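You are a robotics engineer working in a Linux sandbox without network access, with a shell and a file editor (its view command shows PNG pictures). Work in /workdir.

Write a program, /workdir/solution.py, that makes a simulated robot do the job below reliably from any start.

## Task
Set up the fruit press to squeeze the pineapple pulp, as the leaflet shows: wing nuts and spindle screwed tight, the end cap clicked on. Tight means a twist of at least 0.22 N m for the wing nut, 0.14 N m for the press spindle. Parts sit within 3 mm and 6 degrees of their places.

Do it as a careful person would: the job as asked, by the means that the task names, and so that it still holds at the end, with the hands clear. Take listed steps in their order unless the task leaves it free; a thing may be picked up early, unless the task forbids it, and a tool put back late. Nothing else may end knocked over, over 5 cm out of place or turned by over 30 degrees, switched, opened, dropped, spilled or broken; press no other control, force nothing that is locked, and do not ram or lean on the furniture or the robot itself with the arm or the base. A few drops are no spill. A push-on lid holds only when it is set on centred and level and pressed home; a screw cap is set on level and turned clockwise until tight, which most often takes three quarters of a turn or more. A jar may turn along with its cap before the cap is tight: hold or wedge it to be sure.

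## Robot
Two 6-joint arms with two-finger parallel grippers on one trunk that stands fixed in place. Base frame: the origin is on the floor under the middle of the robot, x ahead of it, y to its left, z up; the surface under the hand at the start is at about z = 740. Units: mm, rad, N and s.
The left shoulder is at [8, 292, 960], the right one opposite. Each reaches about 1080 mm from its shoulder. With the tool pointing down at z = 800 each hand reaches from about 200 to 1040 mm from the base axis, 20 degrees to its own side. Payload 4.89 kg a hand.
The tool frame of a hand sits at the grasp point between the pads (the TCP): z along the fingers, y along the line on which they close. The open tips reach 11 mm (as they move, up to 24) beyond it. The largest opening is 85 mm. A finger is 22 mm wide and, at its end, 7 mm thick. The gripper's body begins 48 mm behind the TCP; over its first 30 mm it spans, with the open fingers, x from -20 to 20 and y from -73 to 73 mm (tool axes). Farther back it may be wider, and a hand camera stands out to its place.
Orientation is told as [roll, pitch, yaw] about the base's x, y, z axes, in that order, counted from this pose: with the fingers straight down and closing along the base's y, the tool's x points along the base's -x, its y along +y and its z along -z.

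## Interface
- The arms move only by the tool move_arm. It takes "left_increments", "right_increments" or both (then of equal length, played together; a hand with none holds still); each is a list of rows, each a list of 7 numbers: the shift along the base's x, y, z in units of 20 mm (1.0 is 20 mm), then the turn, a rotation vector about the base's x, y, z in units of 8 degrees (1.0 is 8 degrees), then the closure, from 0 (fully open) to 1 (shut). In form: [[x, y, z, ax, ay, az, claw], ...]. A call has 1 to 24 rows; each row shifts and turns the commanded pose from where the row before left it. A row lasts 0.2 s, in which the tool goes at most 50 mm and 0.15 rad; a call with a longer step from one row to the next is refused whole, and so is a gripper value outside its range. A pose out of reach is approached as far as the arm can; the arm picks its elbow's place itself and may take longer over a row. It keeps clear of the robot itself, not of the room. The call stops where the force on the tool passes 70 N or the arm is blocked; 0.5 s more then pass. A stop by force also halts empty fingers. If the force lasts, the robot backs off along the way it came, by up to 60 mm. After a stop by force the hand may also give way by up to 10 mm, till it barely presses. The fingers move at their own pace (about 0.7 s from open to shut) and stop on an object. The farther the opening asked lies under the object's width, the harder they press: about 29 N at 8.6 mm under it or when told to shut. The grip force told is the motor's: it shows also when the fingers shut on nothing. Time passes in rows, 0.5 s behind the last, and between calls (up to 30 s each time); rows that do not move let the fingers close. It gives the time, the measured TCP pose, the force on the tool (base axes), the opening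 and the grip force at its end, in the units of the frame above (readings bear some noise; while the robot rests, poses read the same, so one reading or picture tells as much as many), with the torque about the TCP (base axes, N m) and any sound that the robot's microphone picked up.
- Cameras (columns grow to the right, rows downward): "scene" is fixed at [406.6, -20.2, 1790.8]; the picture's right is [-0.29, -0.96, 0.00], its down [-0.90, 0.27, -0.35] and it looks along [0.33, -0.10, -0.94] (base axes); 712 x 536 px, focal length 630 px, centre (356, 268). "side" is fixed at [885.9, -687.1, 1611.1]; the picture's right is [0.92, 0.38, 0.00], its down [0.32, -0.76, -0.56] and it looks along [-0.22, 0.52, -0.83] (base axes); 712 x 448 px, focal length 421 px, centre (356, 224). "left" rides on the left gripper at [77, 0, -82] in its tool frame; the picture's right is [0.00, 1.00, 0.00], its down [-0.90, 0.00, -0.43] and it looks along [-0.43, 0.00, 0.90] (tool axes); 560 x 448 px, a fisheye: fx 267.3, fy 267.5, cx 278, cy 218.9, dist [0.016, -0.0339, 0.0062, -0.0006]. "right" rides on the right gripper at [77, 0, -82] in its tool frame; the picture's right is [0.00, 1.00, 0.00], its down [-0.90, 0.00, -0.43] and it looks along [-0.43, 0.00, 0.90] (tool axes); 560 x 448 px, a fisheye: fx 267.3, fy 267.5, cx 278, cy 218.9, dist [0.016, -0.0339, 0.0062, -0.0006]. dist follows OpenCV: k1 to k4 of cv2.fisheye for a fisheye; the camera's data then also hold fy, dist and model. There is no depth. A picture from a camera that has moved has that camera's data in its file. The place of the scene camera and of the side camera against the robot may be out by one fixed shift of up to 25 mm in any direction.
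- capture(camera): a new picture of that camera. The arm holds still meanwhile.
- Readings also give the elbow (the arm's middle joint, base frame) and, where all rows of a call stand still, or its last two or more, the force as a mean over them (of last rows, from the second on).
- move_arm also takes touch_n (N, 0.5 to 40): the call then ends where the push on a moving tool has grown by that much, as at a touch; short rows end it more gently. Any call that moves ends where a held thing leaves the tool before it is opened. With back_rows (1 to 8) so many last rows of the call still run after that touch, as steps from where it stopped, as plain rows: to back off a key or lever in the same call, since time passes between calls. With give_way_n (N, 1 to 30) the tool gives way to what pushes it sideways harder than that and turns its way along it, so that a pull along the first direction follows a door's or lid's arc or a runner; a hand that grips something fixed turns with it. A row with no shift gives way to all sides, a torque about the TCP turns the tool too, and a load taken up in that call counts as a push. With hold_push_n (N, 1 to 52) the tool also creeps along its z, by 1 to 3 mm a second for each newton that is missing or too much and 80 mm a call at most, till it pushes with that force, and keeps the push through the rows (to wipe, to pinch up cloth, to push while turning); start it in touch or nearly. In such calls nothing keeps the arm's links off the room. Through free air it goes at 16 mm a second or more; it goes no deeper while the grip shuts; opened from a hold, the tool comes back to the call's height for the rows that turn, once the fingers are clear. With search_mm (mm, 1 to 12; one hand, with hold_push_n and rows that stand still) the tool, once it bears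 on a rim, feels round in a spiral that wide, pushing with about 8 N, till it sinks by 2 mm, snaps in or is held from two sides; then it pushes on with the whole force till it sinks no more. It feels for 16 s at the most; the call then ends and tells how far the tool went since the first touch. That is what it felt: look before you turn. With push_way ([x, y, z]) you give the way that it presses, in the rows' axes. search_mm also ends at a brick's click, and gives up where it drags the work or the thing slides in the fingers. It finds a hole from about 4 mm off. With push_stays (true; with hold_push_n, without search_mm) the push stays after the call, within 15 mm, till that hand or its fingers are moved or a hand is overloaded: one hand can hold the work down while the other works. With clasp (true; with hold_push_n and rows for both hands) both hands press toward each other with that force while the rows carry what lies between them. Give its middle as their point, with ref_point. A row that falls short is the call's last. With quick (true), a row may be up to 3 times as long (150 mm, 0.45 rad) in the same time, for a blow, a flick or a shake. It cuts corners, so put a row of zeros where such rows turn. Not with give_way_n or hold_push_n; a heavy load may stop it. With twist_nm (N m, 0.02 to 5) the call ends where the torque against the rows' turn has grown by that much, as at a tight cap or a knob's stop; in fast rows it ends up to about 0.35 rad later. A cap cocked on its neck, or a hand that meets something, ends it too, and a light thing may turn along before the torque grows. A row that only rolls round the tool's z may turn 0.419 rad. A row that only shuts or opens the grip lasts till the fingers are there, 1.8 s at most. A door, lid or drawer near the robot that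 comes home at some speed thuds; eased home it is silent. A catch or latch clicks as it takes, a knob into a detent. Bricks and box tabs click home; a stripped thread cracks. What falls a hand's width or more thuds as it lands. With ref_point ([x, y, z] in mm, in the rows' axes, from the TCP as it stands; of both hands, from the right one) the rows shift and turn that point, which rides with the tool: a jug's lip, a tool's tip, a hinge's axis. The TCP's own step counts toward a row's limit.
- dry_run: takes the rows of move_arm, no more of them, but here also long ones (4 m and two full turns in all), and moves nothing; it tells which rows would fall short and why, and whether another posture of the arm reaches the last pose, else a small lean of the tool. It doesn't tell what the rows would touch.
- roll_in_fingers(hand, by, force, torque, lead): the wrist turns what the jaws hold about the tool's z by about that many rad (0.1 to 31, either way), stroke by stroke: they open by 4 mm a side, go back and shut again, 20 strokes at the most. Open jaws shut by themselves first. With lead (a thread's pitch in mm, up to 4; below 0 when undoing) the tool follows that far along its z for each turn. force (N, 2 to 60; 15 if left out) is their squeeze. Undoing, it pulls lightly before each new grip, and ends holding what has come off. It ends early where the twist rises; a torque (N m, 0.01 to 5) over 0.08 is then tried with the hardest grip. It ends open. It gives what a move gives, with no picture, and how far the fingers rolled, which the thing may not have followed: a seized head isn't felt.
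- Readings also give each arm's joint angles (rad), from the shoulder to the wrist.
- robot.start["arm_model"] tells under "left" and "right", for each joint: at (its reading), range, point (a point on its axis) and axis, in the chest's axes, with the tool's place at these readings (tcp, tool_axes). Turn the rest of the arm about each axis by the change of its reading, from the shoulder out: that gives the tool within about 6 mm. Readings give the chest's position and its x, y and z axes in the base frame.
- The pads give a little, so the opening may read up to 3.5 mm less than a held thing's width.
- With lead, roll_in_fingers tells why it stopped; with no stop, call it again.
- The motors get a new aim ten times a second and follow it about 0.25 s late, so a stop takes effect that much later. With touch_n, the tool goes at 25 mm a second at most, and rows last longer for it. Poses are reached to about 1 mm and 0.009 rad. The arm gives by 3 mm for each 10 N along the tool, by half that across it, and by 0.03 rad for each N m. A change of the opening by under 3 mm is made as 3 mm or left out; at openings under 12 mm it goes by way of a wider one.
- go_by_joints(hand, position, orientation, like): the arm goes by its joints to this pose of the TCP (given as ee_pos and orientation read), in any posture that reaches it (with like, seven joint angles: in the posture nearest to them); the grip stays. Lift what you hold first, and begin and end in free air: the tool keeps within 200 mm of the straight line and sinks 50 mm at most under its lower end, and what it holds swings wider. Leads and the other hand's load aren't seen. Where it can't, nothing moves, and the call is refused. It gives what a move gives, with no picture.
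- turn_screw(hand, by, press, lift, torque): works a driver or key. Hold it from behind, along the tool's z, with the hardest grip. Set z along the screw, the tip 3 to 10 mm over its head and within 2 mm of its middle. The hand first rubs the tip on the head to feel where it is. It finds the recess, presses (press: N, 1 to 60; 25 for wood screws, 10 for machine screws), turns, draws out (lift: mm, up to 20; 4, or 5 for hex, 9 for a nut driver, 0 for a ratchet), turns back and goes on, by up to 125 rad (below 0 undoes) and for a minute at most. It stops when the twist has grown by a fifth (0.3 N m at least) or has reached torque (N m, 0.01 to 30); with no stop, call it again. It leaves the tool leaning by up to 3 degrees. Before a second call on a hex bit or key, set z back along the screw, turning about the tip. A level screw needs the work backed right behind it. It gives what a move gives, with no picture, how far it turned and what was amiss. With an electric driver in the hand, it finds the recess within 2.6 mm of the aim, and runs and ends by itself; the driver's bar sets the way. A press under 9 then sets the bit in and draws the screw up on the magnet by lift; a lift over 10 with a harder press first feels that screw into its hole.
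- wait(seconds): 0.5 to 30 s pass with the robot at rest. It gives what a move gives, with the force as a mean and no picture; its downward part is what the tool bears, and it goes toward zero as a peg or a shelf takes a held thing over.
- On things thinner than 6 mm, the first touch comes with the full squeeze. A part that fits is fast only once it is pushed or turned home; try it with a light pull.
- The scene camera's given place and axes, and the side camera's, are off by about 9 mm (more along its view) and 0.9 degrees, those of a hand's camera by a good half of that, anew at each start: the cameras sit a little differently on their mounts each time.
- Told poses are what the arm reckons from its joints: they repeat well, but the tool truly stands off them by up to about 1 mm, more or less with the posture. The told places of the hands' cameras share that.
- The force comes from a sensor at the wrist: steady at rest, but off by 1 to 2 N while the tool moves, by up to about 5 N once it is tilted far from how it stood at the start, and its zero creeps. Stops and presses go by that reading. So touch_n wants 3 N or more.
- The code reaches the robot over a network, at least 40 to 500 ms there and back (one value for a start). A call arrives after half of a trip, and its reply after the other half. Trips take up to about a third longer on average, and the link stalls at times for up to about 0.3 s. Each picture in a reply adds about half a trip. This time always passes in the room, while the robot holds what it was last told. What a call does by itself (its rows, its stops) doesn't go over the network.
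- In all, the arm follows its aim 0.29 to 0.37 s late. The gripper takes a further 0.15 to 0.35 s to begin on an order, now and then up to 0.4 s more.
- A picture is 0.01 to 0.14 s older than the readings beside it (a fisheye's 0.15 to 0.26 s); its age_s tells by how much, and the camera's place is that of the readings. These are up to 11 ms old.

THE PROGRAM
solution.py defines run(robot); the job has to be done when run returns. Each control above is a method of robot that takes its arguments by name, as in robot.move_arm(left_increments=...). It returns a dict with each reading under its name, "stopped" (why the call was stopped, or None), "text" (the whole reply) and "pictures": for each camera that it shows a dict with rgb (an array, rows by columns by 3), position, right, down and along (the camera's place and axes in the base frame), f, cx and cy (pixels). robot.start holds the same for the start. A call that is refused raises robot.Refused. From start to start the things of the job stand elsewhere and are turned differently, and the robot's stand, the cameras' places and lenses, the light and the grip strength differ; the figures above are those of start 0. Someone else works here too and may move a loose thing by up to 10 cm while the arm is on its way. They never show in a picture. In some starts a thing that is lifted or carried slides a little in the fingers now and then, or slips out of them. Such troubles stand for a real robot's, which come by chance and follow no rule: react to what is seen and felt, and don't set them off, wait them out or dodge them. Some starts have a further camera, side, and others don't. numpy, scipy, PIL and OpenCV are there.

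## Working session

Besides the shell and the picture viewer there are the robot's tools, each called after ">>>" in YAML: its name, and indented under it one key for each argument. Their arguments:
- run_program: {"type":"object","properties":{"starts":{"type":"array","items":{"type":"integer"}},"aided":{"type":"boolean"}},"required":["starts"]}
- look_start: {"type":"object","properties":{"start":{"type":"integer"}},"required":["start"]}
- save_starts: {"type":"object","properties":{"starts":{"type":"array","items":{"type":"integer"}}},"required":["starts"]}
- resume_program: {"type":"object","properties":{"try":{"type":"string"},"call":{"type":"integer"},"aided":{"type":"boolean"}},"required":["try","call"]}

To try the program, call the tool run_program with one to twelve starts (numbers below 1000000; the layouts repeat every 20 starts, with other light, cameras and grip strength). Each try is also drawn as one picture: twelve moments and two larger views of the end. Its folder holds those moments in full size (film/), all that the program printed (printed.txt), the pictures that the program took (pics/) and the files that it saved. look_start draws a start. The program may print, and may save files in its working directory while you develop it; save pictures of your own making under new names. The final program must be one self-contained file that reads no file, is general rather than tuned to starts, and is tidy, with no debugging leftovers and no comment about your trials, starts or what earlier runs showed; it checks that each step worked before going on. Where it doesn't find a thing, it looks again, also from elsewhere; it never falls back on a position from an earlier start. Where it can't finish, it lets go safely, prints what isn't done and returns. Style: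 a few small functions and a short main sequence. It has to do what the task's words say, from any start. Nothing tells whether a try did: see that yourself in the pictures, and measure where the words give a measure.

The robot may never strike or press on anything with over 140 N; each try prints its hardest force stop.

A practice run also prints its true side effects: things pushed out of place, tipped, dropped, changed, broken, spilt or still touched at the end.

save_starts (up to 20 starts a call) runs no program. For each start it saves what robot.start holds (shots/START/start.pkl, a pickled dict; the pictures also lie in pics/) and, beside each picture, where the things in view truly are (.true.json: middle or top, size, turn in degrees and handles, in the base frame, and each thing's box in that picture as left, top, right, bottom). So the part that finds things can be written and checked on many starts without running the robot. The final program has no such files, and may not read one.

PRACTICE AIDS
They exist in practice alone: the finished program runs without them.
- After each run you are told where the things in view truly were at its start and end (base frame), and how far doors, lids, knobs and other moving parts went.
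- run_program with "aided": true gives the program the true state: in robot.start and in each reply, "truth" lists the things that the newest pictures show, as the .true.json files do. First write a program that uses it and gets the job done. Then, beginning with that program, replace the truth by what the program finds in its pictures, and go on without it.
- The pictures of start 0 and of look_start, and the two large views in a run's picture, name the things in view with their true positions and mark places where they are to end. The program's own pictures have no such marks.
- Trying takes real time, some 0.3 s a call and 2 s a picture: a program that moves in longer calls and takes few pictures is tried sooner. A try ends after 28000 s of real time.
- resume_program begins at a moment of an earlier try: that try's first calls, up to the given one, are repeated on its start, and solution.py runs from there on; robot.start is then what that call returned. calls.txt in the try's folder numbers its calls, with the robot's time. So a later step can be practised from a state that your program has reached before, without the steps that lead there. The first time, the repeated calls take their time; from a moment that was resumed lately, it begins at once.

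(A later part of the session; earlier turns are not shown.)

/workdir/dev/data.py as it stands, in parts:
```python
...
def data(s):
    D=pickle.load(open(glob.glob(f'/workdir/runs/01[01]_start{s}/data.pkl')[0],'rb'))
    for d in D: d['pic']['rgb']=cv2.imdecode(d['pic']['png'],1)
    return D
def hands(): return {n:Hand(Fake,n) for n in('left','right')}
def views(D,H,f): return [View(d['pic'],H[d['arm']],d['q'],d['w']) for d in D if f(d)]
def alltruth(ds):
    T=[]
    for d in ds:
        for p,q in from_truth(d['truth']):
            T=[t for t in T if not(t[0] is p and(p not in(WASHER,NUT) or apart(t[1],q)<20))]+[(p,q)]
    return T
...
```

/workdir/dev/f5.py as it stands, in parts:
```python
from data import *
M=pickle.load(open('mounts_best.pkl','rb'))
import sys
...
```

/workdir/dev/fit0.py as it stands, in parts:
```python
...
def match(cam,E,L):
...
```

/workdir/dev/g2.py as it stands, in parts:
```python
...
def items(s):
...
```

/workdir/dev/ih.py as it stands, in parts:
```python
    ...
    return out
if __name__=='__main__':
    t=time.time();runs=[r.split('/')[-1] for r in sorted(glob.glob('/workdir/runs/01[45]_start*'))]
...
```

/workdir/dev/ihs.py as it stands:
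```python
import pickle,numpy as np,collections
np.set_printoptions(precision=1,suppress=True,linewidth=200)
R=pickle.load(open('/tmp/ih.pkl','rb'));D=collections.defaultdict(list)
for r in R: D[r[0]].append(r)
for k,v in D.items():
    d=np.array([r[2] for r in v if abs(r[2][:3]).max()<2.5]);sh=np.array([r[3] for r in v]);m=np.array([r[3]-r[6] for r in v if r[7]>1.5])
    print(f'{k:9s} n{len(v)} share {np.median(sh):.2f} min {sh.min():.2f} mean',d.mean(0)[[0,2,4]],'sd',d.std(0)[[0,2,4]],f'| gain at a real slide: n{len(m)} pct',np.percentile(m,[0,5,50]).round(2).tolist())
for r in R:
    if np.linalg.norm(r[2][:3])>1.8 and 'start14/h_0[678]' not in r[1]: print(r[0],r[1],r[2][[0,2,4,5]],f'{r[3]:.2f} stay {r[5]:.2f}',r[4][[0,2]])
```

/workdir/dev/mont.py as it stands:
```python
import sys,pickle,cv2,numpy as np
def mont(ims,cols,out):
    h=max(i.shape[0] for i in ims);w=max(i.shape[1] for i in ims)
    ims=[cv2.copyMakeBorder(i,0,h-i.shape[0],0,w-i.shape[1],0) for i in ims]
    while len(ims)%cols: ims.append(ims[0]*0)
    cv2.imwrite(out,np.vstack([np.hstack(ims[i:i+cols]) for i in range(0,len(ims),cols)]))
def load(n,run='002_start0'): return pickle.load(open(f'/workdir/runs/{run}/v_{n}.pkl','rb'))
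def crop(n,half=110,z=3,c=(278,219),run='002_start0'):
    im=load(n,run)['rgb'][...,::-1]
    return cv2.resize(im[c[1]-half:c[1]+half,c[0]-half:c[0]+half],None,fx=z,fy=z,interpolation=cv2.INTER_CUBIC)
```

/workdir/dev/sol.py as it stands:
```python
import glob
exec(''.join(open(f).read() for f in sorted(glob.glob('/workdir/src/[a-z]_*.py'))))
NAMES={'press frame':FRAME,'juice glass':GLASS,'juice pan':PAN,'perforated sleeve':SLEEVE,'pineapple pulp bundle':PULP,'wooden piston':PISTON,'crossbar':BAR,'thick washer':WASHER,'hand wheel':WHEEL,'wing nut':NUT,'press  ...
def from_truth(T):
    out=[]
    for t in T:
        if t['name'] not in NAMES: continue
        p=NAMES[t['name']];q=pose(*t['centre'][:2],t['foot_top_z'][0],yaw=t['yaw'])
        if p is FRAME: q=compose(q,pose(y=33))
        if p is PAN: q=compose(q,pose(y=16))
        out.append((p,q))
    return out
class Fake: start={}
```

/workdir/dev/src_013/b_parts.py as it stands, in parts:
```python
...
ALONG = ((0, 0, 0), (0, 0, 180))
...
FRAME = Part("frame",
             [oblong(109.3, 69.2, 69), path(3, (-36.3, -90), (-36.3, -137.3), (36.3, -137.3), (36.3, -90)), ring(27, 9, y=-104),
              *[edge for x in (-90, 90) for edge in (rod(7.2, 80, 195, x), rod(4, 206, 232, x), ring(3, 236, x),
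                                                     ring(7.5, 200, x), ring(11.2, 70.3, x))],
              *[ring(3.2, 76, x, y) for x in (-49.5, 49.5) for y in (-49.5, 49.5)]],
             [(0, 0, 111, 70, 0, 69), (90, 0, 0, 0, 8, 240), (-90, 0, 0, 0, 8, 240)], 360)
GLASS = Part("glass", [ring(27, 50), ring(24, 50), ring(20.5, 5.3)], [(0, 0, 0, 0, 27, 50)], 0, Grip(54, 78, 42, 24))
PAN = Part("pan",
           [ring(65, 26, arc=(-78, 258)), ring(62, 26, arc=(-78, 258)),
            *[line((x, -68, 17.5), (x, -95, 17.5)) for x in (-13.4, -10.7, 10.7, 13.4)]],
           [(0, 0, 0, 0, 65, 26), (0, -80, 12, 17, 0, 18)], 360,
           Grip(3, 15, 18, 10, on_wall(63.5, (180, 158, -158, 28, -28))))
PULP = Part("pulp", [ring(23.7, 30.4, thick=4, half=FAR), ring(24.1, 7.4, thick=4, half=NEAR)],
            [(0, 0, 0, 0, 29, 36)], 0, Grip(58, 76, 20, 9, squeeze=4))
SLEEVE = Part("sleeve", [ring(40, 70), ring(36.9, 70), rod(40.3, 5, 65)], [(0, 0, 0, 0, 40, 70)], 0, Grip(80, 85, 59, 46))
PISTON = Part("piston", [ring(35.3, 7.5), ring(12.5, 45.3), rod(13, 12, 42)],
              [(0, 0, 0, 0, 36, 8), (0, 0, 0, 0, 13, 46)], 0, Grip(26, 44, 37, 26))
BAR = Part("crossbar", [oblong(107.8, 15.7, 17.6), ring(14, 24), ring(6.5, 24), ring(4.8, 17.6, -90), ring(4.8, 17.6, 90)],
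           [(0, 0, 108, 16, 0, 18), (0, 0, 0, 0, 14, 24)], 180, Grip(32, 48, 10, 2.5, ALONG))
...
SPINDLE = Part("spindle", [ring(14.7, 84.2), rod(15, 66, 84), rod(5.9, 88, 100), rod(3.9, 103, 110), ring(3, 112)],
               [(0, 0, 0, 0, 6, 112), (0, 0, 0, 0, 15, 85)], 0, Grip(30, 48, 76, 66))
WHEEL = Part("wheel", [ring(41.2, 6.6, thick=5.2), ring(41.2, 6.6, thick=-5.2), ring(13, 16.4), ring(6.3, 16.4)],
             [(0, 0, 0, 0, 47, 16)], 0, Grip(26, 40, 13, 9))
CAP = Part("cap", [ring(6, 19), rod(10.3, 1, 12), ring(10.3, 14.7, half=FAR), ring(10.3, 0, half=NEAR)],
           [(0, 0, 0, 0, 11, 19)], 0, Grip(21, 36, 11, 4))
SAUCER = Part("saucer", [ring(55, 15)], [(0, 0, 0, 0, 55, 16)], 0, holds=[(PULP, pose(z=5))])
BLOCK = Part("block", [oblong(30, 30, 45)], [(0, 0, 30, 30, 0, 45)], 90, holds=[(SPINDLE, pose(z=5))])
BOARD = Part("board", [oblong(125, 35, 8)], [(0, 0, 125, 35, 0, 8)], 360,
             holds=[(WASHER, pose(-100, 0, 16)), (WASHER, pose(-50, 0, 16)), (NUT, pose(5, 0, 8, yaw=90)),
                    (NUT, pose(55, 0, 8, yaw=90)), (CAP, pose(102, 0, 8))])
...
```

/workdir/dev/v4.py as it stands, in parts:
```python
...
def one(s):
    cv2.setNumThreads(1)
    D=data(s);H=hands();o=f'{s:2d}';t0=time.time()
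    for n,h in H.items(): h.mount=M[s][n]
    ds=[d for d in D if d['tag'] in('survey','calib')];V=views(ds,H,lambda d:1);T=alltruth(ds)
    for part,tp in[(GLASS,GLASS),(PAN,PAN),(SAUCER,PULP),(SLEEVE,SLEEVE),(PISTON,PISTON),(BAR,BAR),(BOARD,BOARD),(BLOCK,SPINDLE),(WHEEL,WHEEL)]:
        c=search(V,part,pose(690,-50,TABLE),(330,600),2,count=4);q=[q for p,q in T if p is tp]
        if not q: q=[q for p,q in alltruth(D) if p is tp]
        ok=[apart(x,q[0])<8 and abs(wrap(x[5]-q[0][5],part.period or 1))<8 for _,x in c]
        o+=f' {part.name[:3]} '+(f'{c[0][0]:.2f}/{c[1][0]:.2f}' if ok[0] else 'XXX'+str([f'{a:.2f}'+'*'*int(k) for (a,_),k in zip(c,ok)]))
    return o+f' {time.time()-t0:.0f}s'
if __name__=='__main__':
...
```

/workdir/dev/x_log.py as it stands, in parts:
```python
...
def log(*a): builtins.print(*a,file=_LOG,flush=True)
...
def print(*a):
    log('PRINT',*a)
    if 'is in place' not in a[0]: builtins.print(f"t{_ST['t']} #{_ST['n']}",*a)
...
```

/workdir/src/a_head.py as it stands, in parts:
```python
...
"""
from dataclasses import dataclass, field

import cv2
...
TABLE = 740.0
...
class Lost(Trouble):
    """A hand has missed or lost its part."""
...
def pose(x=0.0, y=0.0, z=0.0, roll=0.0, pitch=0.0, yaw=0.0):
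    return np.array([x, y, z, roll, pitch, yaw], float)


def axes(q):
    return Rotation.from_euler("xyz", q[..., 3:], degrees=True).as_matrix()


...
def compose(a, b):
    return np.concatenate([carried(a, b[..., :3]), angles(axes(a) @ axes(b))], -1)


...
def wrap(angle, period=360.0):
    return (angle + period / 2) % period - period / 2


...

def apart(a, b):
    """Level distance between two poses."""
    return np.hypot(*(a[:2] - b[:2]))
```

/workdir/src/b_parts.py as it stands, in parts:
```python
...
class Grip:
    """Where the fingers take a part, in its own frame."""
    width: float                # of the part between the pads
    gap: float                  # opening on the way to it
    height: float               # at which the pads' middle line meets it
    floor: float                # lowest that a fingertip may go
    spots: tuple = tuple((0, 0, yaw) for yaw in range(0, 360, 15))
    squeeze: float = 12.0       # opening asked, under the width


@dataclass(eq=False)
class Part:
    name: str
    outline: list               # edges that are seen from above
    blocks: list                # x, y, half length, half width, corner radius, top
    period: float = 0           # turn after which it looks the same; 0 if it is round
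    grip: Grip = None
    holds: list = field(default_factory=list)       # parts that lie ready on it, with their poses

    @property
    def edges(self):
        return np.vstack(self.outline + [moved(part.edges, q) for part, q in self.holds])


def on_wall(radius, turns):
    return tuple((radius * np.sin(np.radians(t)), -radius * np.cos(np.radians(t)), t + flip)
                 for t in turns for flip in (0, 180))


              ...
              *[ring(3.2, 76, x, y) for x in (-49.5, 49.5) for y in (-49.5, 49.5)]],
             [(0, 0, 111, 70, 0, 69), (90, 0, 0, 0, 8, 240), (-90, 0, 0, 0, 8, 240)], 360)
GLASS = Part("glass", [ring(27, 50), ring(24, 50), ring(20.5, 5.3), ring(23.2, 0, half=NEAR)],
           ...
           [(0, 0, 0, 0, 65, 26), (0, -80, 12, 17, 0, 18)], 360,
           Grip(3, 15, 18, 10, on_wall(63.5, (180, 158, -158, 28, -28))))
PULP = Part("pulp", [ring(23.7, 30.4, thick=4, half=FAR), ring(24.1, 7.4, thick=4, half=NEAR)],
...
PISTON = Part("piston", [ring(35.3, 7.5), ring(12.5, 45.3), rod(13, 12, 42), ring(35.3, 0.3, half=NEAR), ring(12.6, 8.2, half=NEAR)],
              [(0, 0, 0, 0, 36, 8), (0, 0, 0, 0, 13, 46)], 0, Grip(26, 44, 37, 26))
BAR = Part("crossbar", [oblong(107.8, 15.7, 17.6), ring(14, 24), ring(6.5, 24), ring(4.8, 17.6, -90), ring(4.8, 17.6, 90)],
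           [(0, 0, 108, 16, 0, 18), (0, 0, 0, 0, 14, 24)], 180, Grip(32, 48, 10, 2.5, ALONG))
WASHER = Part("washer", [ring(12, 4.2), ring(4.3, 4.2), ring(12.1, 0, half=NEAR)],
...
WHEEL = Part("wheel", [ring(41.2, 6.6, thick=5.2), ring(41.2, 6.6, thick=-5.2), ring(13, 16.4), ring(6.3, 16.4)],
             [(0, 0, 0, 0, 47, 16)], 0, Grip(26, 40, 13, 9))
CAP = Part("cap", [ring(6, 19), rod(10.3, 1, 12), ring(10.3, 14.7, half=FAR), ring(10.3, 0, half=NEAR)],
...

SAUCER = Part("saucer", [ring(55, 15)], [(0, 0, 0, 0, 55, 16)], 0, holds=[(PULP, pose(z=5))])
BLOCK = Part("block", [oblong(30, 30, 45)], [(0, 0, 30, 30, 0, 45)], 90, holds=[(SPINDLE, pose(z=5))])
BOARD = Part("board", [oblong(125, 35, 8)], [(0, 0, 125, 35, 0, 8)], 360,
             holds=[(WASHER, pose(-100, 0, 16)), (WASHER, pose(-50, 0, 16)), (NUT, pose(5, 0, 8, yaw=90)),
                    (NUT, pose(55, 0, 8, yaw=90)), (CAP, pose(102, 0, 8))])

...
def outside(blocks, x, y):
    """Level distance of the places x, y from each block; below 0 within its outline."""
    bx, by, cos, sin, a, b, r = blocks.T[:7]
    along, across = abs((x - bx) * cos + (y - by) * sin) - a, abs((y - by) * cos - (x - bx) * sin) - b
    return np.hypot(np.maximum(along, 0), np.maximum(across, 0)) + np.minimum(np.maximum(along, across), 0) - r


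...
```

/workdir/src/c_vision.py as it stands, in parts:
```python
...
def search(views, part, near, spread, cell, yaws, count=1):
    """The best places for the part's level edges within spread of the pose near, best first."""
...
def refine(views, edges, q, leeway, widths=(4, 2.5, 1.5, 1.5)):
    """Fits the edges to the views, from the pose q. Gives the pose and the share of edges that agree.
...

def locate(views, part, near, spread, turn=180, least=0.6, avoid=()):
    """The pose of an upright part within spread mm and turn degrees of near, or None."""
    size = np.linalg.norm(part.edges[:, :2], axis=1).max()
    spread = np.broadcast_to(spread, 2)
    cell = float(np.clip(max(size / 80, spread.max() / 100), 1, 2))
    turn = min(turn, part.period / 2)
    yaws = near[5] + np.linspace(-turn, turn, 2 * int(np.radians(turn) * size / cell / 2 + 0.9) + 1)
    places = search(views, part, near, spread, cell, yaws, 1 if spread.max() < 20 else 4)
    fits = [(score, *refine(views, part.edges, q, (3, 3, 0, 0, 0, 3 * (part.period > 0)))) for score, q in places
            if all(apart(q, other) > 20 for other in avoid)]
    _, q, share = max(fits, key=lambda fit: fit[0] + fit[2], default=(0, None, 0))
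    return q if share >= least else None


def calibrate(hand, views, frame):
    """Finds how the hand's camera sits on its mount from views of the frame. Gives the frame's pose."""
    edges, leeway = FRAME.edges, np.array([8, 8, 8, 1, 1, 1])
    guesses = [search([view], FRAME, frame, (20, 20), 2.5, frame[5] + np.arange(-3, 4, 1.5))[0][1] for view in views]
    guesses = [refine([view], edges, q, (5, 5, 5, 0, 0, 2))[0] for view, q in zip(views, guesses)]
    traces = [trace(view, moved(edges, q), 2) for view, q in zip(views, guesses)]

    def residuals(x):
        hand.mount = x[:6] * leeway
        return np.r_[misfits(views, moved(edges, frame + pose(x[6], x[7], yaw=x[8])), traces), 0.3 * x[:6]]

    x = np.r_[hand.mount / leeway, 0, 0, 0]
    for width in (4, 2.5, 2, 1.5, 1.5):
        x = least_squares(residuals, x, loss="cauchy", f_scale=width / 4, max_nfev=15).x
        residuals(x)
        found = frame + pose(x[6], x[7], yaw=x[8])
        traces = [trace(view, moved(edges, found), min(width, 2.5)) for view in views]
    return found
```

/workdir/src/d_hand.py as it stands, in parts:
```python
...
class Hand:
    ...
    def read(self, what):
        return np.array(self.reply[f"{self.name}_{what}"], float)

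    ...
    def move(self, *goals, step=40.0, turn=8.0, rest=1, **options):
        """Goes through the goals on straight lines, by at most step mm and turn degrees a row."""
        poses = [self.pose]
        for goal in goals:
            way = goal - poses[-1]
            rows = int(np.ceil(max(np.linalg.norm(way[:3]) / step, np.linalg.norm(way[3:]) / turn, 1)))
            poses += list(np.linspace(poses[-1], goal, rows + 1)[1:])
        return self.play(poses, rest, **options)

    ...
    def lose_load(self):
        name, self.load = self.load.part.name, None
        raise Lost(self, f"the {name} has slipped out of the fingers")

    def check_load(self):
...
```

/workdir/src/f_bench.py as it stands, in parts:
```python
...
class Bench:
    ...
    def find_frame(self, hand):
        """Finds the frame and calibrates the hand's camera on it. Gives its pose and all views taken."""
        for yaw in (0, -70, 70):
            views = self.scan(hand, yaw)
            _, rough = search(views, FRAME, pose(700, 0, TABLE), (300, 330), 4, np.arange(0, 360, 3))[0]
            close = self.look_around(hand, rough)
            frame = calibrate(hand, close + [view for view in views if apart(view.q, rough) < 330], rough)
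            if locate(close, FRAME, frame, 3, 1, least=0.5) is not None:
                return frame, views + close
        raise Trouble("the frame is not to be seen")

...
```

```bash
cd /workdir/dev && cat > v6.py <<'E'
from data import *
import sys,time
from multiprocessing import Pool
M=pickle.load(open('mounts_best.pkl','rb'))
_r=refine
import sol
def one(s):
    cv2.setNumThreads(1)
    D=data(s);H=hands();o=f'{s:2d}';t0=time.time()
    for n,h in H.items(): h.mount=M[s][n]
    ds=[d for d in D if d['tag'] in('survey','calib')];V=views(ds,H,lambda d:1);T=alltruth(ds)
    for part,tp in[(GLASS,GLASS),(PAN,PAN),(SAUCER,PULP),(SLEEVE,SLEEVE),(PISTON,PISTON),(BAR,BAR),(BOARD,BOARD),(BLOCK,SPINDLE),(WHEEL,WHEEL)]:
        got=[]
        def rf(*a): r=_r(*a);got.append(r);return r
        sol.refine=rf
        x=locate(V,part,pose(690,-50,TABLE),(350,620),least=0);q=[q for p,q in T if p is tp]
        if not q: q=[q for p,q in alltruth(D) if p is tp]
        ok=lambda x:apart(x,q[0])<8 and abs(wrap(x[5]-q[0][5],part.period or 1))<8
        o+=f' {part.name[:3]} '+('' if ok(x) else 'XXX')+f"{max([s for x,s in got if ok(x)],default=0):.2f}/{max([s for x,s in got if not ok(x)],default=0):.2f}".replace('0.','.')
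    return o+f' {time.time()-t0:.0f}s'
if __name__=='__main__':
    for o in Pool(2).imap(one,range(20)): print(o,flush=True)
E
time python3 v6.py
```

```text
 0 gla .77/.34 pan .73/.28 sau .68/.44 sle .82/.30 pis .85/.39 cro .94/.42 boa .78/.40 blo .78/.37 whe .79/.50 51s
 1 gla .68/.36 pan .61/.30 sau .62/.44 sle .63/.31 pis .56/.42 cro .76/.46 boa .74/.34 blo .64/.38 whe .70/.43 51s
 2 gla .75/.35 pan .66/.28 sau .67/.39 sle .75/.27 pis .80/.39 cro .88/.43 boa .74/.33 blo .68/.34 whe .75/.47 50s
 3 gla .69/.28 pan .65/.27 sau .72/.40 sle .68/.28 pis .75/.40 cro .84/.42 boa .73/.32 blo .65/.28 whe .73/.34 49s
 4 gla .74/.32 pan .66/.33 sau .75/.38 sle .70/.30 pis .78/.41 cro .91/.39 boa .73/.37 blo .70/.38 whe .76/.44 49s
 5 gla .67/.29 pan XXX.00/.39 sau .66/.33 sle .67/.24 pis .79/.33 cro .88/.40 boa .74/.41 blo .70/.34 whe .73/.44 51s
 6 gla .67/.33 pan .68/.32 sau .70/.36 sle .76/.34 pis .77/.44 cro .83/.40 boa .71/.33 blo .76/.39 whe .75/.43 50s
 7 gla .72/.34 pan .64/.28 sau .77/.37 sle .70/.26 pis .78/.38 cro .84/.39 boa .72/.37 blo .72/.27 whe .63/.44 50s
 8 gla .66/.35 pan .55/.31 sau .64/.43 sle .64/.39 pis .69/.40 cro .78/.38 boa .73/.38 blo .70/.33 whe .70/.39 52s
 9 gla XXX.00/.38 pan .66/.30 sau .72/.47 sle .75/.37 pis .81/.38 cro .86/.39 boa .71/.29 blo .71/.28 whe .71/.42 51s
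10 gla .65/.37 pan .54/.31 sau .59/.37 sle .65/.29 pis .64/.40 cro .57/.32 boa .58/.27 blo .55/.33 whe .58/.39 54s
11 gla .70/.32 pan .64/.25 sau .79/.40 sle .74/.25 pis .76/.41 cro .82/.37 boa .74/.32 blo .75/.39 whe .72/.46 53s
12 gla .69/.36 pan .66/.29 sau .69/.38 sle .78/.31 pis .81/.40 cro .89/.45 boa .70/.34 blo .72/.41 whe .72/.46 52s
13 gla .77/.33 pan .65/.27 sau .75/.43 sle .64/.34 pis .80/.45 cro .86/.40 boa .78/.32 blo .74/.38 whe .77/.49 48s
14 gla .61/.31 pan XXX.00/.43 sau .64/.37 sle .67/.27 pis .78/.35 cro .89/.45 boa .72/.33 blo .71/.45 whe .70/.46 53s
15 gla XXX.49/.37 pan .65/.30 sau .69/.38 sle .66/.34 pis .76/.41 cro .82/.42 boa .75/.35 blo .72/.40 whe .73/.40 53s
16 gla .74/.36 pan .65/.27 sau .68/.44 sle .72/.29 pis .84/.43 cro .91/.43 boa .77/.39 blo .71/.33 whe .80/.41 55s
17 gla .65/.30 pan .62/.27 sau .64/.38 sle .67/.26 pis .76/.38 cro .81/.40 boa .76/.39 blo .68/.38 whe .72/.40 53s
18 gla .72/.31 pan .61/.31 sau .70/.36 sle .46/.41 pis .74/.46 cro .79/.43 boa .71/.42 blo .71/.31 whe .69/.46 55s
19 gla .70/.33 pan .69/.28 sau .74/.37 sle .76/.29 pis .82/.43 cro .87/.48 boa .72/.35 blo .67/.42 whe .78/.35 49s
real	8m39.851s
user	15m30.653s
sys	1m34.469s
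```

```bash
cd /workdir/dev && ls -la /tmp/ih.pkl && python3 ihs.py | cut -c1-150; cat sl.py
```

```text
-rw-r--r-- 1 agent agent 149748 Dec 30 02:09 /tmp/ih.pkl
glass     n52 share 0.79 min 0.57 mean [ 0.2 -0.2  0. ] sd [0.3 0.5 0. ] | gain at a real slide: n50 pct [0.15, 0.18, 0.42]
pan       n60 share 0.76 min 0.59 mean [ 0.2 -0.7 -0.2] sd [0.5 0.6 0.3] | gain at a real slide: n46 pct [0.2, 0.25, 0.41]
pulp      n44 share 0.75 min 0.41 mean [-0.1 -0.2  0. ] sd [0.4 0.6 0. ] | gain at a real slide: n44 pct [0.19, 0.2, 0.5]
sleeve    n40 share 0.77 min 0.53 mean [-0.2 -0.2  0. ] sd [0.3 0.3 0. ] | gain at a real slide: n38 pct [0.11, 0.18, 0.36]
piston    n40 share 0.70 min 0.40 mean [ 0.2 -0.1  0. ] sd [0.2 0.5 0. ] | gain at a real slide: n33 pct [0.06, 0.26, 0.41]
crossbar  n40 share 0.84 min 0.58 mean [-0.2  0.3 -0.1] sd [0.3 0.6 0.4] | gain at a real slide: n34 pct [-0.03, 0.0, 0.42]
washer    n80 share 0.93 min 0.65 mean [-0.9  1.1  0. ] sd [0.5 0.8 0. ] | gain at a real slide: n54 pct [0.21, 0.37, 0.65]
wing nut  n81 share 0.69 min 0.35 mean [-0.2  0.2  0. ] sd [0.6 0.9 0. ] | gain at a real slide: n57 pct [0.03, 0.05, 0.35]
spindle   n40 share 0.65 min 0.32 mean [ 0.  -0.3  0. ] sd [0.5 0.7 0. ] | gain at a real slide: n38 pct [0.02, 0.07, 0.33]
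wheel     n40 share 0.74 min 0.55 mean [-0.1  0.4  1.6] sd [0.4 0.5 0.6] | gain at a real slide: n25 pct [0.07, 0.11, 0.35]
cap       n40 share 0.88 min 0.58 mean [-0.6  0.9  0. ] sd [0.4 0.7 0. ] | gain at a real slide: n29 pct [0.06, 0.31, 0.63]
glass 014_start10/h_040.pkl [ 0.1  8.4  0.  -0. ] 0.64 stay 0.16 [-1.3  0.9]
glass 014_start10/h_042.pkl [0.4 8.1 0.  0. ] 0.70 stay 0.19 [-1.6  1.4]
glass 014_start10/h_044.pkl [0.1 8.4 0.  0. ] 0.73 stay 0.17 [-1.   0.3]
crossbar 014_start10/h_141.pkl [ 0.  -3.1 -0.6 -0. ] 0.78 stay 0.40 [-0.4 -1.7]
crossbar 014_start10/h_143.pkl [ 0.2 -3.3 -0.2 -0. ] 0.74 stay 0.50 [ 0.4 -1.2]
crossbar 014_start10/h_145.pkl [ 0.1 -3.  -1.   0. ] 0.71 stay 0.43 [-0.3 -0.9]
washer 014_start10/h_159.pkl [-1.9  2.4  0.   0. ] 0.80 stay 0.78 [-1.6  1.9]
washer 014_start10/h_164.pkl [-1.5  1.4  0.  -0. ] 0.89 stay 0.89 [-0.9  0.6]
washer 014_start10/h_166.pkl [-1.2  1.3  0.   0. ] 0.89 stay 0.91 [-0.7  0.5]
washer 014_start10/h_179.pkl [-1.8  2.5  0.  -0. ] 0.89 stay 0.85 [-1.8  2.5]
wing nut 014_start10/h_206.pkl [ 0.6 -2.2 -0.   0. ] 0.67 stay 0.66 [ 0.1 -1.3]
wing nut 014_start10/h_289.pkl [-1.6  1.5  0.  -0. ] 0.64 stay 0.62 [-1.   0.7]
spindle 014_start10/h_377.pkl [ 2.3 -7.7  0.   0. ] 0.53 stay 0.23 [0.2 0.1]
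spindle 014_start10/h_379.pkl [-0.3 -2.4  0.   0. ] 0.67 stay 0.21 [1.  0.1]
spindle 014_start10/h_381.pkl [ 2.4 -9.3  0.   0. ] 0.47 stay 0.24 [-0.3  1. ]
cap 014_start10/h_461.pkl [-1.   1.6  0.   0. ] 0.74 stay 0.80 [-0.3  0.6]
cap 014_start10/h_463.pkl [-1.6  2.7  0.   0. ] 0.71 stay 0.69 [-1.   1.8]
pan 014_start11/h_058.pkl [-0.7 -1.7  0.3  0.9] 0.74 stay 0.73 [-0.2 -1.6]
washer 014_start11/h_186.pkl [-0.7  1.7  0.   0. ] 0.67 stay 0.65 [-0.3  1.1]
wing nut 014_start11/h_226.pkl [ 1.2 -1.7  0.   0. ] 0.52 stay 0.53 [ 0.3 -0.2]
wing nut 014_start11/h_234.pkl [-1.3  1.4  0.  -0. ] 0.46 stay 0.46 [-0.  -0.1]
wing nut 014_start11/h_323.pkl [ 0.7 -1.6  0.   0. ] 0.55 stay 0.56 [ 0.5 -1.2]
washer 014_start12/h_159.pkl [-1.4  1.7  0.  -0. ] 0.96 stay 0.89 [-1.4  1.6]
washer 014_start12/h_179.pkl [-1.9  1.8  0.   0. ] 0.78 stay 0.74 [-1.7  1.5]
washer 014_start12/h_182.pkl [-1.5  1.1  0.  -0. ] 0.98 stay 0.98 [-1.4  0.9]
washer 014_start12/h_186.pkl [-1.4  1.4  0.   0. ] 0.96 stay 0.96 [-1.3  1.2]
washer 014_start13/h_191.pkl [-1.4  1.2  0.  -0. ] 0.98 stay 0.96 [-1.3  1. ]
cap 014_start13/h_492.pkl [-0.9  1.6  0.   0. ] 1.00 stay 1.00 [-0.8  1.4]
pan 014_start14/h_060.pkl [ 3.4 -1.6 -1.1  4.5] 0.76 stay 0.29 [-0.1  0.2]
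pan 014_start14/h_062.pkl [ 3.3 -2.  -0.9  4.7] 0.71 stay 0.29 [-0.1  0.2]
pan 014_start14/h_064.pkl [ 3.6 -2.  -1.   4.8] 0.70 stay 0.30 [ 0.1 -0.1]
pan 014_start14/h_070.pkl [ 4.3 -0.  -0.   5.5] 0.72 stay 0.30 [ 0.  -0.3]
pan 014_start14/h_072.pkl [4.2 0.3 0.  5.5] 0.75 stay 0.31 [0.  0.1]
pan 014_start14/h_074.pkl [ 4.3 -0.3 -0.   5.5] 0.66 stay 0.26 [ 0.2 -1.1]
pan 014_start14/h_080.pkl [4.7 0.5 0.8 5.5] 0.72 stay 0.32 [-0.3 -0.4]
pan 014_start14/h_082.pkl [4.7 0.4 0.9 5.6] 0.71 stay 0.34 [-0.2  0.5]
pan 014_start14/h_084.pkl [4.5 0.4 0.9 5.4] 0.67 stay 0.43 [-0.3 -0.3]
washer 014_start16/h_182.pkl [-1.5  1.9  0.  -0. ] 0.96 stay 0.98 [-1.4  1.7]
wheel 014_start16/h_588.pkl [-1.   1.6  1.1  0. ] 0.67 stay 0.64 [-0.9  1.4]
washer 014_start2/h_159.pkl [-1.6  2.2  0.   0. ] 0.96 stay 0.96 [-1.5  2.1]
washer 014_start2/h_182.pkl [-0.9  1.6  0.  -0. ] 1.00 stay 1.00 [-0.8  1.4]
washer 014_start2/h_184.pkl [-1.   1.7  0.  -0. ] 0.93 stay 0.93 [-0.9  1.6]
pulp 014_start4/h_091.pkl [3.7 0.6 0.  0. ] 0.80 stay 0.05 [ 0.4 -1.3]
pulp 014_start4/h_093.pkl [3.7 0.5 0.  0. ] 0.74 stay 0.09 [-0.9  1.9]
pulp 014_start4/h_095.pkl [ 3.1  2.9  0.  -0. ] 0.41 stay 0.22 [ 1.4 -2.1]
washer 014_start6/h_179.pkl [-1.6  2.9  0.   0. ] 0.83 stay 0.80 [-0.9  2. ]
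washer 014_start6/h_199.pkl [-1.   1.6  0.  -0. ] 0.72 stay 0.70 [-0.4  0.8]
washer 014_start6/h_202.pkl [-1.8  2.5  0.   0. ] 0.98 stay 0.93 [-1.6  2.2]
washer 014_start6/h_204.pkl [-1.9  3.1  0.  -0. ] 0.80 stay 0.80 [-1.8  3. ]
washer 014_start6/h_206.pkl [-1.5  2.5  0.  -0. ] 0.87 stay 0.96 [-1.3  2.2]
wing nut 014_start6/h_309.pkl [ 2.  -3.1  0.  -0. ] 0.38 stay 0.35 [ 0.  -0.2]
cap 014_start6/h_487.pkl [-0.8  2.3  0.   0. ] 0.78 stay 0.83 [-0.2  1.5]
pan 014_start7/h_060.pkl [ 0.4 -2.  -0.2  0. ] 0.80 stay 0.45 [-0.  -2.5]
washer 014_start7/h_159.pkl [-1.1  1.6  0.  -0. ] 0.93 stay 0.91 [-1.   1.4]
washer 014_start7/h_179.pkl [-1.7  2.4  0.   0. ] 0.89 stay 0.85 [-1.6  2.3]
washer 014_start7/h_182.pkl [-1.2  2.1  0.  -0. ] 0.96 stay 0.93 [-1.   1.8]
washer 014_start7/h_184.pkl [-1.   1.8  0.   0. ] 0.91 stay 0.91 [-0.8  1.4]
washer 014_start7/h_186.pkl [-0.9  1.9  0.  -0. ] 0.91 stay 0.91 [-0.8  1.6]
wing nut 014_start7/h_290.pkl [-1.2  1.8  0.  -0. ] 0.69 stay 0.71 [-0.2  0.5]
glass 014_start9/h_044.pkl [0.7 4.6 0.  0. ] 0.57 stay 0.24 [-0.7  1.4]
washer 015_start0/h_177.pkl [-1.1  1.8  0.  -0. ] 0.93 stay 0.93 [-1.1  1.8]
washer 015_start0/h_200.pkl [-1.4  2.1  0.  -0. ] 0.96 stay 0.96 [-1.3  2.1]
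wing nut 015_start0/h_244.pkl [-0.9  2.   0.  -0. ] 0.80 stay 0.80 [-0.7  1.7]
cap 015_start0/h_310.pkl [-1.6  1.8  0.   0. ] 0.91 stay 0.91 [-1.5  1.6]
piston 015_start1/h_145.pkl [-1.1  3.4  0.   0. ] 0.40 stay 0.30 [ 0.1 -0.3]
washer 015_start1/h_190.pkl [-1.7  2.6  0.   0. ] 0.91 stay 0.91 [-1.6  2.4]
washer 015_start1/h_212.pkl [-1.8  3.   0.   0. ] 0.87 stay 0.87 [-1.7  2.8]
cap 015_start1/h_319.pkl [-1.2  2.   0.   0. ] 0.89 stay 0.89 [-1.1  1.8]
washer 015_start10/h_176.pkl [-1.9  2.9  0.  -0. ] 0.93 stay 0.93 [-1.8  2.8]
washer 015_start10/h_197.pkl [-1.9  2.5  0.   0. ] 0.87 stay 0.89 [-1.7  2.3]
wing nut 015_start10/h_243.pkl [-2.2  2.8  0.  -0. ] 0.57 stay 0.53 [-0.4  0.3]
cap 015_start10/h_309.pkl [-1.1  1.7  0.  -0. ] 0.83 stay 0.75 [-0.3  0.6]
washer 015_start13/h_172.pkl [-1.   2.6  0.  -0. ] 0.98 stay 0.96 [-0.9  2.3]
washer 015_start13/h_195.pkl [-0.9  2.3  0.  -0. ] 0.96 stay 0.96 [-0.8  2.2]
cap 015_start13/h_306.pkl [-1.4  2.5  0.   0. ] 0.89 stay 0.89 [-1.3  2.3]
washer 015_start17/h_191.pkl [-1.2  2.1  0.  -0. ] 0.98 stay 0.98 [-1.1  2.1]
washer 015_start3/h_172.pkl [-1.5  2.7  0.  -0. ] 0.93 stay 0.89 [-1.3  2.4]
washer 015_start3/h_195.pkl [-1.5  2.6  0.  -0. ] 0.91 stay 0.91 [-1.4  2.4]
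washer 015_start5/h_184.pkl [-1.2  2.1  0.  -0. ] 0.93 stay 0.93 [-1.1  2. ]
washer 015_start5/h_207.pkl [-1.2  1.8  0.  -0. ] 0.96 stay 0.96 [-1.2  1.8]
washer 015_start7/h_192.pkl [-1.3  1.4  0.   0. ] 0.87 stay 0.85 [-1.   0.9]
import sys,re,glob,numpy as np
# in-hand deviations against truth, from the logs
for f in sorted(glob.glob(f'runs/{sys.argv[1]}_start*/log.txt')):
    out=[];base=np.zeros(2)
    for l in open(f):
        m=re.search(r'locate (.*?) in 1 .*?\] \[(.*?)\] moved.*TRUE\[(.*?)\]',l)
        if m: base=np.array(m[2].split(),float)[:2]-np.array(m[3].split(),float)[:2]
        m=re.search(r'hold (.*?) share (\S+).*? at\[(.*?)\]  TRUE\[(.*?)\] top(\S+) tilt(\d+)',l)
        if m:
            a=np.array(m[3].split(),float);t=np.array(m[4].split(),float);d=np.r_[a[:2]-t[:2]-base,a[2]-t[2]]
            if abs(d).max()>2 or int(m[6])>=2: out.append(f'{m[1]} {d.round(1)} tilt{m[6]}')
    print(f.split('/')[1],'; '.join(out))
```

```bash
cd /workdir/dev && cat > l2.py <<'E'
from data import *
import json,collections
names=collections.Counter()
for s in range(20):
    T={}
    for f in glob.glob(f'/workdir/shots/{s}/pics/*.true.json'):
        j=json.load(open(f));j=j if isinstance(j,list) else j.get('things',j)
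        for t in j: T[t['name'],round(t['centre'][0])]=t
    names.update({n for n,_ in T})
    L=[t for t in T.values() if t['name'] not in NAMES and 'saucer' not in t['name'] and 'block' not in t['name']]
    P=from_truth(T.values())
    for t in L:
        c=pose(*t['centre'][:2],yaw=t['yaw']);sz=t['size']
        b=np.array([[c[0],c[1],*axes(c)[:2,0],sz[0]/2,sz[1]/2,0,740,1005]])
        d=sorted((round(float(outside(b,q[0],q[1])[0])),p.name) for p,q in P)
        print(s,t['name'],t['centre'],sz,t['yaw'],d[:3])
print(names)
E
python3 l2.py | cut -c1-170
```

```text
4 leaflet [928.0, -298.0, 873.0] [420.0, 193.0, 265.0] -78.0 [(68, 'spindle'), (149, 'wheel'), (219, 'crossbar')]
10 leaflet [892.0, -331.0, 873.0] [420.0, 193.0, 265.0] -88.0 [(77, 'spindle'), (99, 'wheel'), (255, 'crossbar')]
Counter({'perforated sleeve': 20, 'end cap': 20, 'press frame': 20, 'wooden piston': 20, 'crossbar': 20, 'wing nut': 20, 'juice glass': 20, 'thick washer': 20, 'pineapple
```

View /workdir/start0/pics/000_side.png

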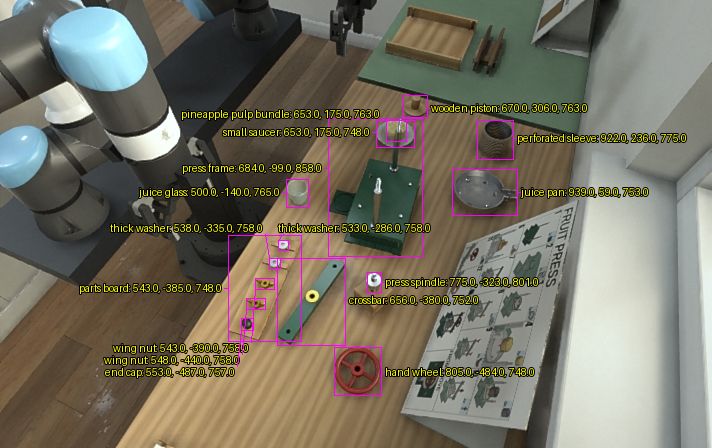

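```bash
cd /workdir && cat > dev/tq.py <<'E'
import sys,re,glob,numpy as np
# per screwed part: strokes, last torques, height over goal at the end
for f in sorted(glob.glob(f'runs/{sys.argv[1]}_start*/log.txt')):
    out=[];cur=None
    for l in open(f):
        m=re.match(r'   lower (wing nut|spindle) goal\[(.*?)\]',l)
        if m: cur=dict(n=m[1][:4],g=np.array(m[2].split(),float),k=0,M=[],z=[],lean=0)
        if cur is None: continue
        m=re.search(r' a\[(.*?)\](.*?)-> \[(.*?)\]\[(.*?)\] F\[(.*?)\] M\[(.*?)\]',l)
        if m:
            a=float(m[1].split()[2])
            if a>30: cur['k']+=1;cur['M']=[]
            if a<0: cur['M'].append(float(m[6].split()[2]));cur['z']=float(m[3].split()[2]);cur['yaw']=float(m[4].split()[2])
        if 'capture' in l and cur['M']:
            out.append(f"{cur['n']}{'L' if abs(cur['g'][3:5]).max()>5 else ''} k{cur['k']} dz{cur['z']-cur['g'][2]:+.1f} M{cur['M'][-3:]}");cur=None
    print(f.split('/')[1][4:],' | '.join(out))
E
python3 dev/tq.py 014; grep -h "lowered" runs/014_*/log.txt | awk '{n=$2; if($2=="wing")n="nut"; s=$0; sub(/.*off\[/,"",s); split(s,a," "); z[n]=z[n]" "a[3]} END{for(k in z)print k,z[k]}'
```

```text
start10 wing k12 dz-0.7 M[0.2, 0.26, 0.37] | wing k12 dz-0.1 M[0.25, 0.23, 0.39] | spin k7 dz+0.3 M[0.26, 0.24, 0.35]
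start11 wing k12 dz-0.1 M[0.22, 0.33, 0.46] | wing k12 dz+1.1 M[0.18, 0.21, 0.34] | spin k7 dz-0.6 M[0.23, 0.22, 0.3]
start12 wing k12 dz-0.5 M[0.28, 0.33, 0.43] | wing k12 dz+0.5 M[0.25, 0.31, 0.4] | spin k7 dz-0.4 M[0.19, 0.18, 0.24]
start13 wing k12 dz-0.2 M[0.26, 0.26, 0.42] | wing k12 dz+0.9 M[0.3, 0.28, 0.39] | spin k7 dz-0.1 M[0.25, 0.24, 0.4]
start14 
start16 wing k12 dz-0.1 M[0.13, 0.23, 0.33] | wingL k23 dz+0.6 M[0.29, 0.36, 0.45] | spinL k23 dz-1.0 M[-0.02, -0.04, 0.23]
start2 wing k12 dz-0.4 M[0.26, 0.31, 0.5] | wing k12 dz-0.8 M[0.22, 0.31, 0.4] | spin k7 dz+0.3 M[0.24, 0.22, 0.39]
start4 
start6 wing k12 dz+0.6 M[0.33, 0.33, 0.52] | wing k12 dz+0.5 M[0.27, 0.25, 0.42] | spin k7 dz+0.1 M[0.2, 0.23, 0.25]
start7 wing k12 dz-0.4 M[0.22, 0.25, 0.41] | wing k12 dz-0.1 M[0.38, 0.34, 0.4] | spin k7 dz-0.5 M[0.22, 0.24, 0.27]
start8 
start9 
crossbar  2.1 0.3 -0.5 0.4 0.1 -0.7 0.3 -0.4
pan  -0.2 0.2 -1.5 0.5 5.2 7.0 3.4 -1.0 -0.2 -0.3 -1.5 -0.8 0.6
spindle  14.5 10.4 11.4 11.0 12.6 10.1 10.8 10.4
cap  0.9 0.9 1.5 1.2 1.6 1.3 0.8 2.2
wheel  -0.6 -0.3 -0.4 -0.5 -0.1 -0.5 -0.4 -0.8
nut  9.2 10.0 7.2 7.6 7.8 7.6 7.8 7.8 8.0 8.2 7.7 7.9 7.4 8.3 7.4 7.7
washer  0.7 0.7 1.0 1.0 0.9 0.6 1.0 0.9 0.5 0.6 0.9 1.0 1.1 1.1 0.7 0.9
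pulp  -0.2 0.2 0.1 -0.9 0.1 0.2 -0.3 -0.1 0.6
piston  -1.0 -0.1 -0.6 0.0 0.3 0.1 1.1 0.3
glass  -8.4 0.5 0.4 0.4 -0.1 -0.5 -0.2 -0.1 1.0 0.7 -4.6
sleeve  0.5 0.2 0.0 0.4 0.5 0.6 0.2 0.3
```

```bash
cd /workdir && cat > dev/dl.py <<'E'
import pickle,glob,sys,collections,numpy as np
R=collections.defaultdict(list)
for f in sorted(glob.glob(f'/workdir/runs/{sys.argv[1]}_start*/d_*.pkl')):
    d=pickle.load(open(f,'rb'));t=d['true']
    R[d['part']].append((d['at'][2],f"{d['at'][2]-740:.0f}:"+(f"t{t['tilt']:.0f}z{t['foot_top_z'][0]-740:.0f}d{np.hypot(*(np.array(t['centre'][:2])-d['at'][:2])):.0f}" if t else 'gone')))
for k,v in R.items(): print(k,' '.join(s for _,s in sorted(v)))
E
python3 dev/dl.py 015
```

```text
glass 165:t86z-8d75 192:t0z0d2 247:t86z-750d299 273:t77z-60775d5125 299:t19z-60751d5064 299:t45z-60761d5131 300:t0z0d1 300:t0z0d202
pan 159:t0z0d46 216:t0z0d76 244:t0z0d76 244:t0z0d45 272:t0z0d45 300:t0z0d76 300:t0z0d87 300:t5z-1d106
pulp 158:t0z5d5 215:t0z5d14 272:t180z0d154 299:t180z5d119 300:t94z-14d101 300:t11z-2d193 300:t180z0d346 301:t0z5d8
sleeve 174:t71z-7d83 174:t0z0d2 225:t90z-1d94 275:t89z-8d100 275:t166z-1d122 300:t90z-12d152 300:t28z-8d75 300:t90z-10d226
piston 195:t0z0d0 221:t0z0d1 221:t0z0d1 247:t0z0d15 274:t0z0d17 274:t0z0d14 299:t0z0d31 300:t0z0d43
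crossbar 154:t0z0d1 154:t0z0d1 183:t0z0d2 242:t0z0d3 242:t173z-6d90 300:t90z70d43 300:t0z0d13 301:t0z0d49
washer 162:t0z16d1 189:t0z16d1 190:t0z16d1 217:t0z16d0 218:t0z16d1 245:t0z8d22 272:t0z16d1 273:t0z16d3 299:t0z0d73 300:t0z16d71 300:t28z-2d60 300:t0z16d38 300:t0z8d77 300:t0z16d39 300:t0z8d61 300:t0z16d38
wing nut 160:t0z8d1 188:t0z8d1 188:t0z8d2 216:t0z8d2 272:t127z1d34 272:t0z8d1 272:t0z8d2 300:t0z8d24 300:t125z2d31 300:t90z1d26 300:t125z-6d61 300:t43z-9d53 300:t0z0d63 300:t125z2d81 300:t0z0d115 301:t0z8d44
spindle 238:t0z5d1 279:t5z3d3 279:t0z5d14 299:t0z5d3 300:t82z56d86 300:t0z45d19 300:t82z-15d60 301:t4z4d9
wheel 215:t0z0d36 244:t0z0d2 300:t0z0d44 300:t0z0d37 300:t0z0d12 300:t0z0d68 300:t0z0d37 300:t180z0d32
cap 189:t0z8d21 189:t0z8d2 244:t138z-745d437 273:t0z8d1 300:t0z70d40 300:t0z8d60 300:t0z8d37 300:t180z-740d81
```

```bash
cd /workdir && cp -r src dev/src_015 && python3 - <<'E'
import re
def sub(f,a,b,n=1):
    s=open(f).read();assert s.count(a)>=1,(f,a);open(f,'w').write(s.replace(a,b) if n==0 else s.replace(a,b,n))
A,B,C,D,E_,F,G=[f'src/{x}.py' for x in 'a_head b_parts c_vision d_hand e_plan f_bench g_steps'.split()]
sub(A,"from dataclasses import dataclass, field\n","from contextlib import suppress\nfrom dataclasses import dataclass, field\n")
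sub(A,'''def apart(a, b):''','''def between(a, b, step=40.0, turn=8.0):
    """Poses from a to b on a straight line, at most step mm and turn degrees apart."""
    rows = np.ceil(max(np.linalg.norm((b - a)[:3]) / step, np.linalg.norm((b - a)[3:]) / turn, 1))
    return list(np.linspace(a, b, int(rows) + 1))


def apart(a, b):''')
sub(D,'''            way = goal - poses[-1]
            rows = int(np.ceil(max(np.linalg.norm(way[:3]) / step, np.linalg.norm(way[3:]) / turn, 1)))
            poses += list(np.linspace(poses[-1], goal, rows + 1)[1:])
''','''            poses += between(poses[-1], goal, step, turn)[1:]
''')
sub(D,'''        name, self.load = self.load.part.name, None
        raise Lost(self, f"the {name} has slipped out of the fingers")
''','''        thing, self.load = self.load, None
        thing.q = pose(*compose(self.pose, self.hold)[:2], TABLE)
        raise Lost(self, f"the {thing.part.name} has slipped out of the fingers")
''')
sub(B,'''    squeeze: float = 12.0       # opening asked, under the width
''','''    squeeze: float = 12.0       # opening asked, under the width
    play: tuple = (9, 0, 9, 0, 0, 0)                # how far it may shift and turn between the pads
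''')
sub(B,'''    holds: list = field(default_factory=list)       # parts that lie ready on it, with their poses

''','''    holds: list = field(default_factory=list)       # parts that lie ready on it, with their poses
    floors: tuple = ()          # heights at which a small thing can come to rest on it

    @property
    def size(self):
        return np.linalg.norm(self.edges[:, :2], axis=1).max()

''')
sub(B,"(-90, 0, 0, 0, 8, 240)], 360)","(-90, 0, 0, 0, 8, 240)], 360, floors=(6, 70))")
sub(B,"on_wall(63.5, (180, 158, -158, 28, -28))))","on_wall(63.5, (180, 158, -158, 28, -28)), play=(9, 0, 9, 4, 5, 7)), floors=(4,))")
sub(B,"0, Grip(26, 44, 37, 26))","0, Grip(26, 44, 37, 26), floors=(8,))")
sub(B,"180, Grip(32, 48, 10, 2.5, ALONG))","180,\n           Grip(32, 48, 10, 2.5, ALONG, play=(9, 0, 9, 0, 6, 0)), floors=(18,))")
sub(B,"0, Grip(26, 40, 13, 9))","0, Grip(26, 40, 13, 9, play=(9, 0, 9, 0, 6, 0)))")
sub(B,"holds=[(PULP, pose(z=5))])","holds=[(PULP, pose(z=5))], floors=(5,))")
sub(B,"holds=[(SPINDLE, pose(z=5))])","holds=[(SPINDLE, pose(z=5))], floors=(5, 45))")
sub(B,"(CAP, pose(102, 0, 8))])","(CAP, pose(102, 0, 8))], floors=(8, 16))")
s=open(C).read()
a=s.index("def locate(");b=s.index("def calibrate(")
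s=s[:a]+'''def sightings(views, part, near, spread, turn=180):
    """Where the part may stand within spread mm and turn degrees of near: merit, pose and share for each."""
    spread = np.broadcast_to(spread, 2)
    cell = float(np.clip(max(part.size / 80, spread.max() / 100), 1, 2))
    turn = min(turn, part.period / 2)
    yaws = near[5] + np.linspace(-turn, turn, 2 * int(np.radians(turn) * part.size / cell / 2 + 0.9) + 1)
    places = search(views, part, near, spread, cell, yaws, 4)
    if spread.max() < 20:
        places = [places[0], (places[0][0], near)]
    fits = [refine(views, part.edges, q, (3, 3, 0, 0, 0, 3 * (part.period > 0))) for _, q in places]
    return [(score + share, q, share) for (score, _), (q, share) in zip(places, fits)]


def locate(views, part, near, spread, turn=180, least=0.5):
    """The pose of the part within spread mm and turn degrees of near, or None."""
    _, q, share = max(sightings(views, part, near, spread, turn), key=lambda sighting: sighting[0])
    return q if share >= least else None


'''+s[b:]
s=s.replace("locate(close, FRAME, frame, 3, 1, least=0.5)","locate(close, FRAME, frame, 3, 1)")
open(C,'w').write(s)
E
grep -n "least=" src/*.py
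```

```text
src/c_vision.py:202:def locate(views, part, near, spread, turn=180, least=0.5):
src/f_bench.py:71:            if locate(close, FRAME, frame, 3, 1, least=0.5) is not None:
src/f_bench.py:81:                q = locate(views, part, pose(690, -50, TABLE), (350, 620), least=0.47)
src/f_bench.py:107:        q = locate(views, FRAME, frame.q, 8, 3, least=0.5)
src/f_bench.py:109:            q = locate(views, FRAME, frame.q, 130, 40, least=0.5)
src/g_steps.py:11:        q = locate([bench.look(hand)], step.part, thing.q, 8, 6, least=0.55)
src/g_steps.py:152:    q = locate(views, step.part, np.r_[seat[:3], 0, 0, thing.q[5]], 8, 8, least=0.4)
```

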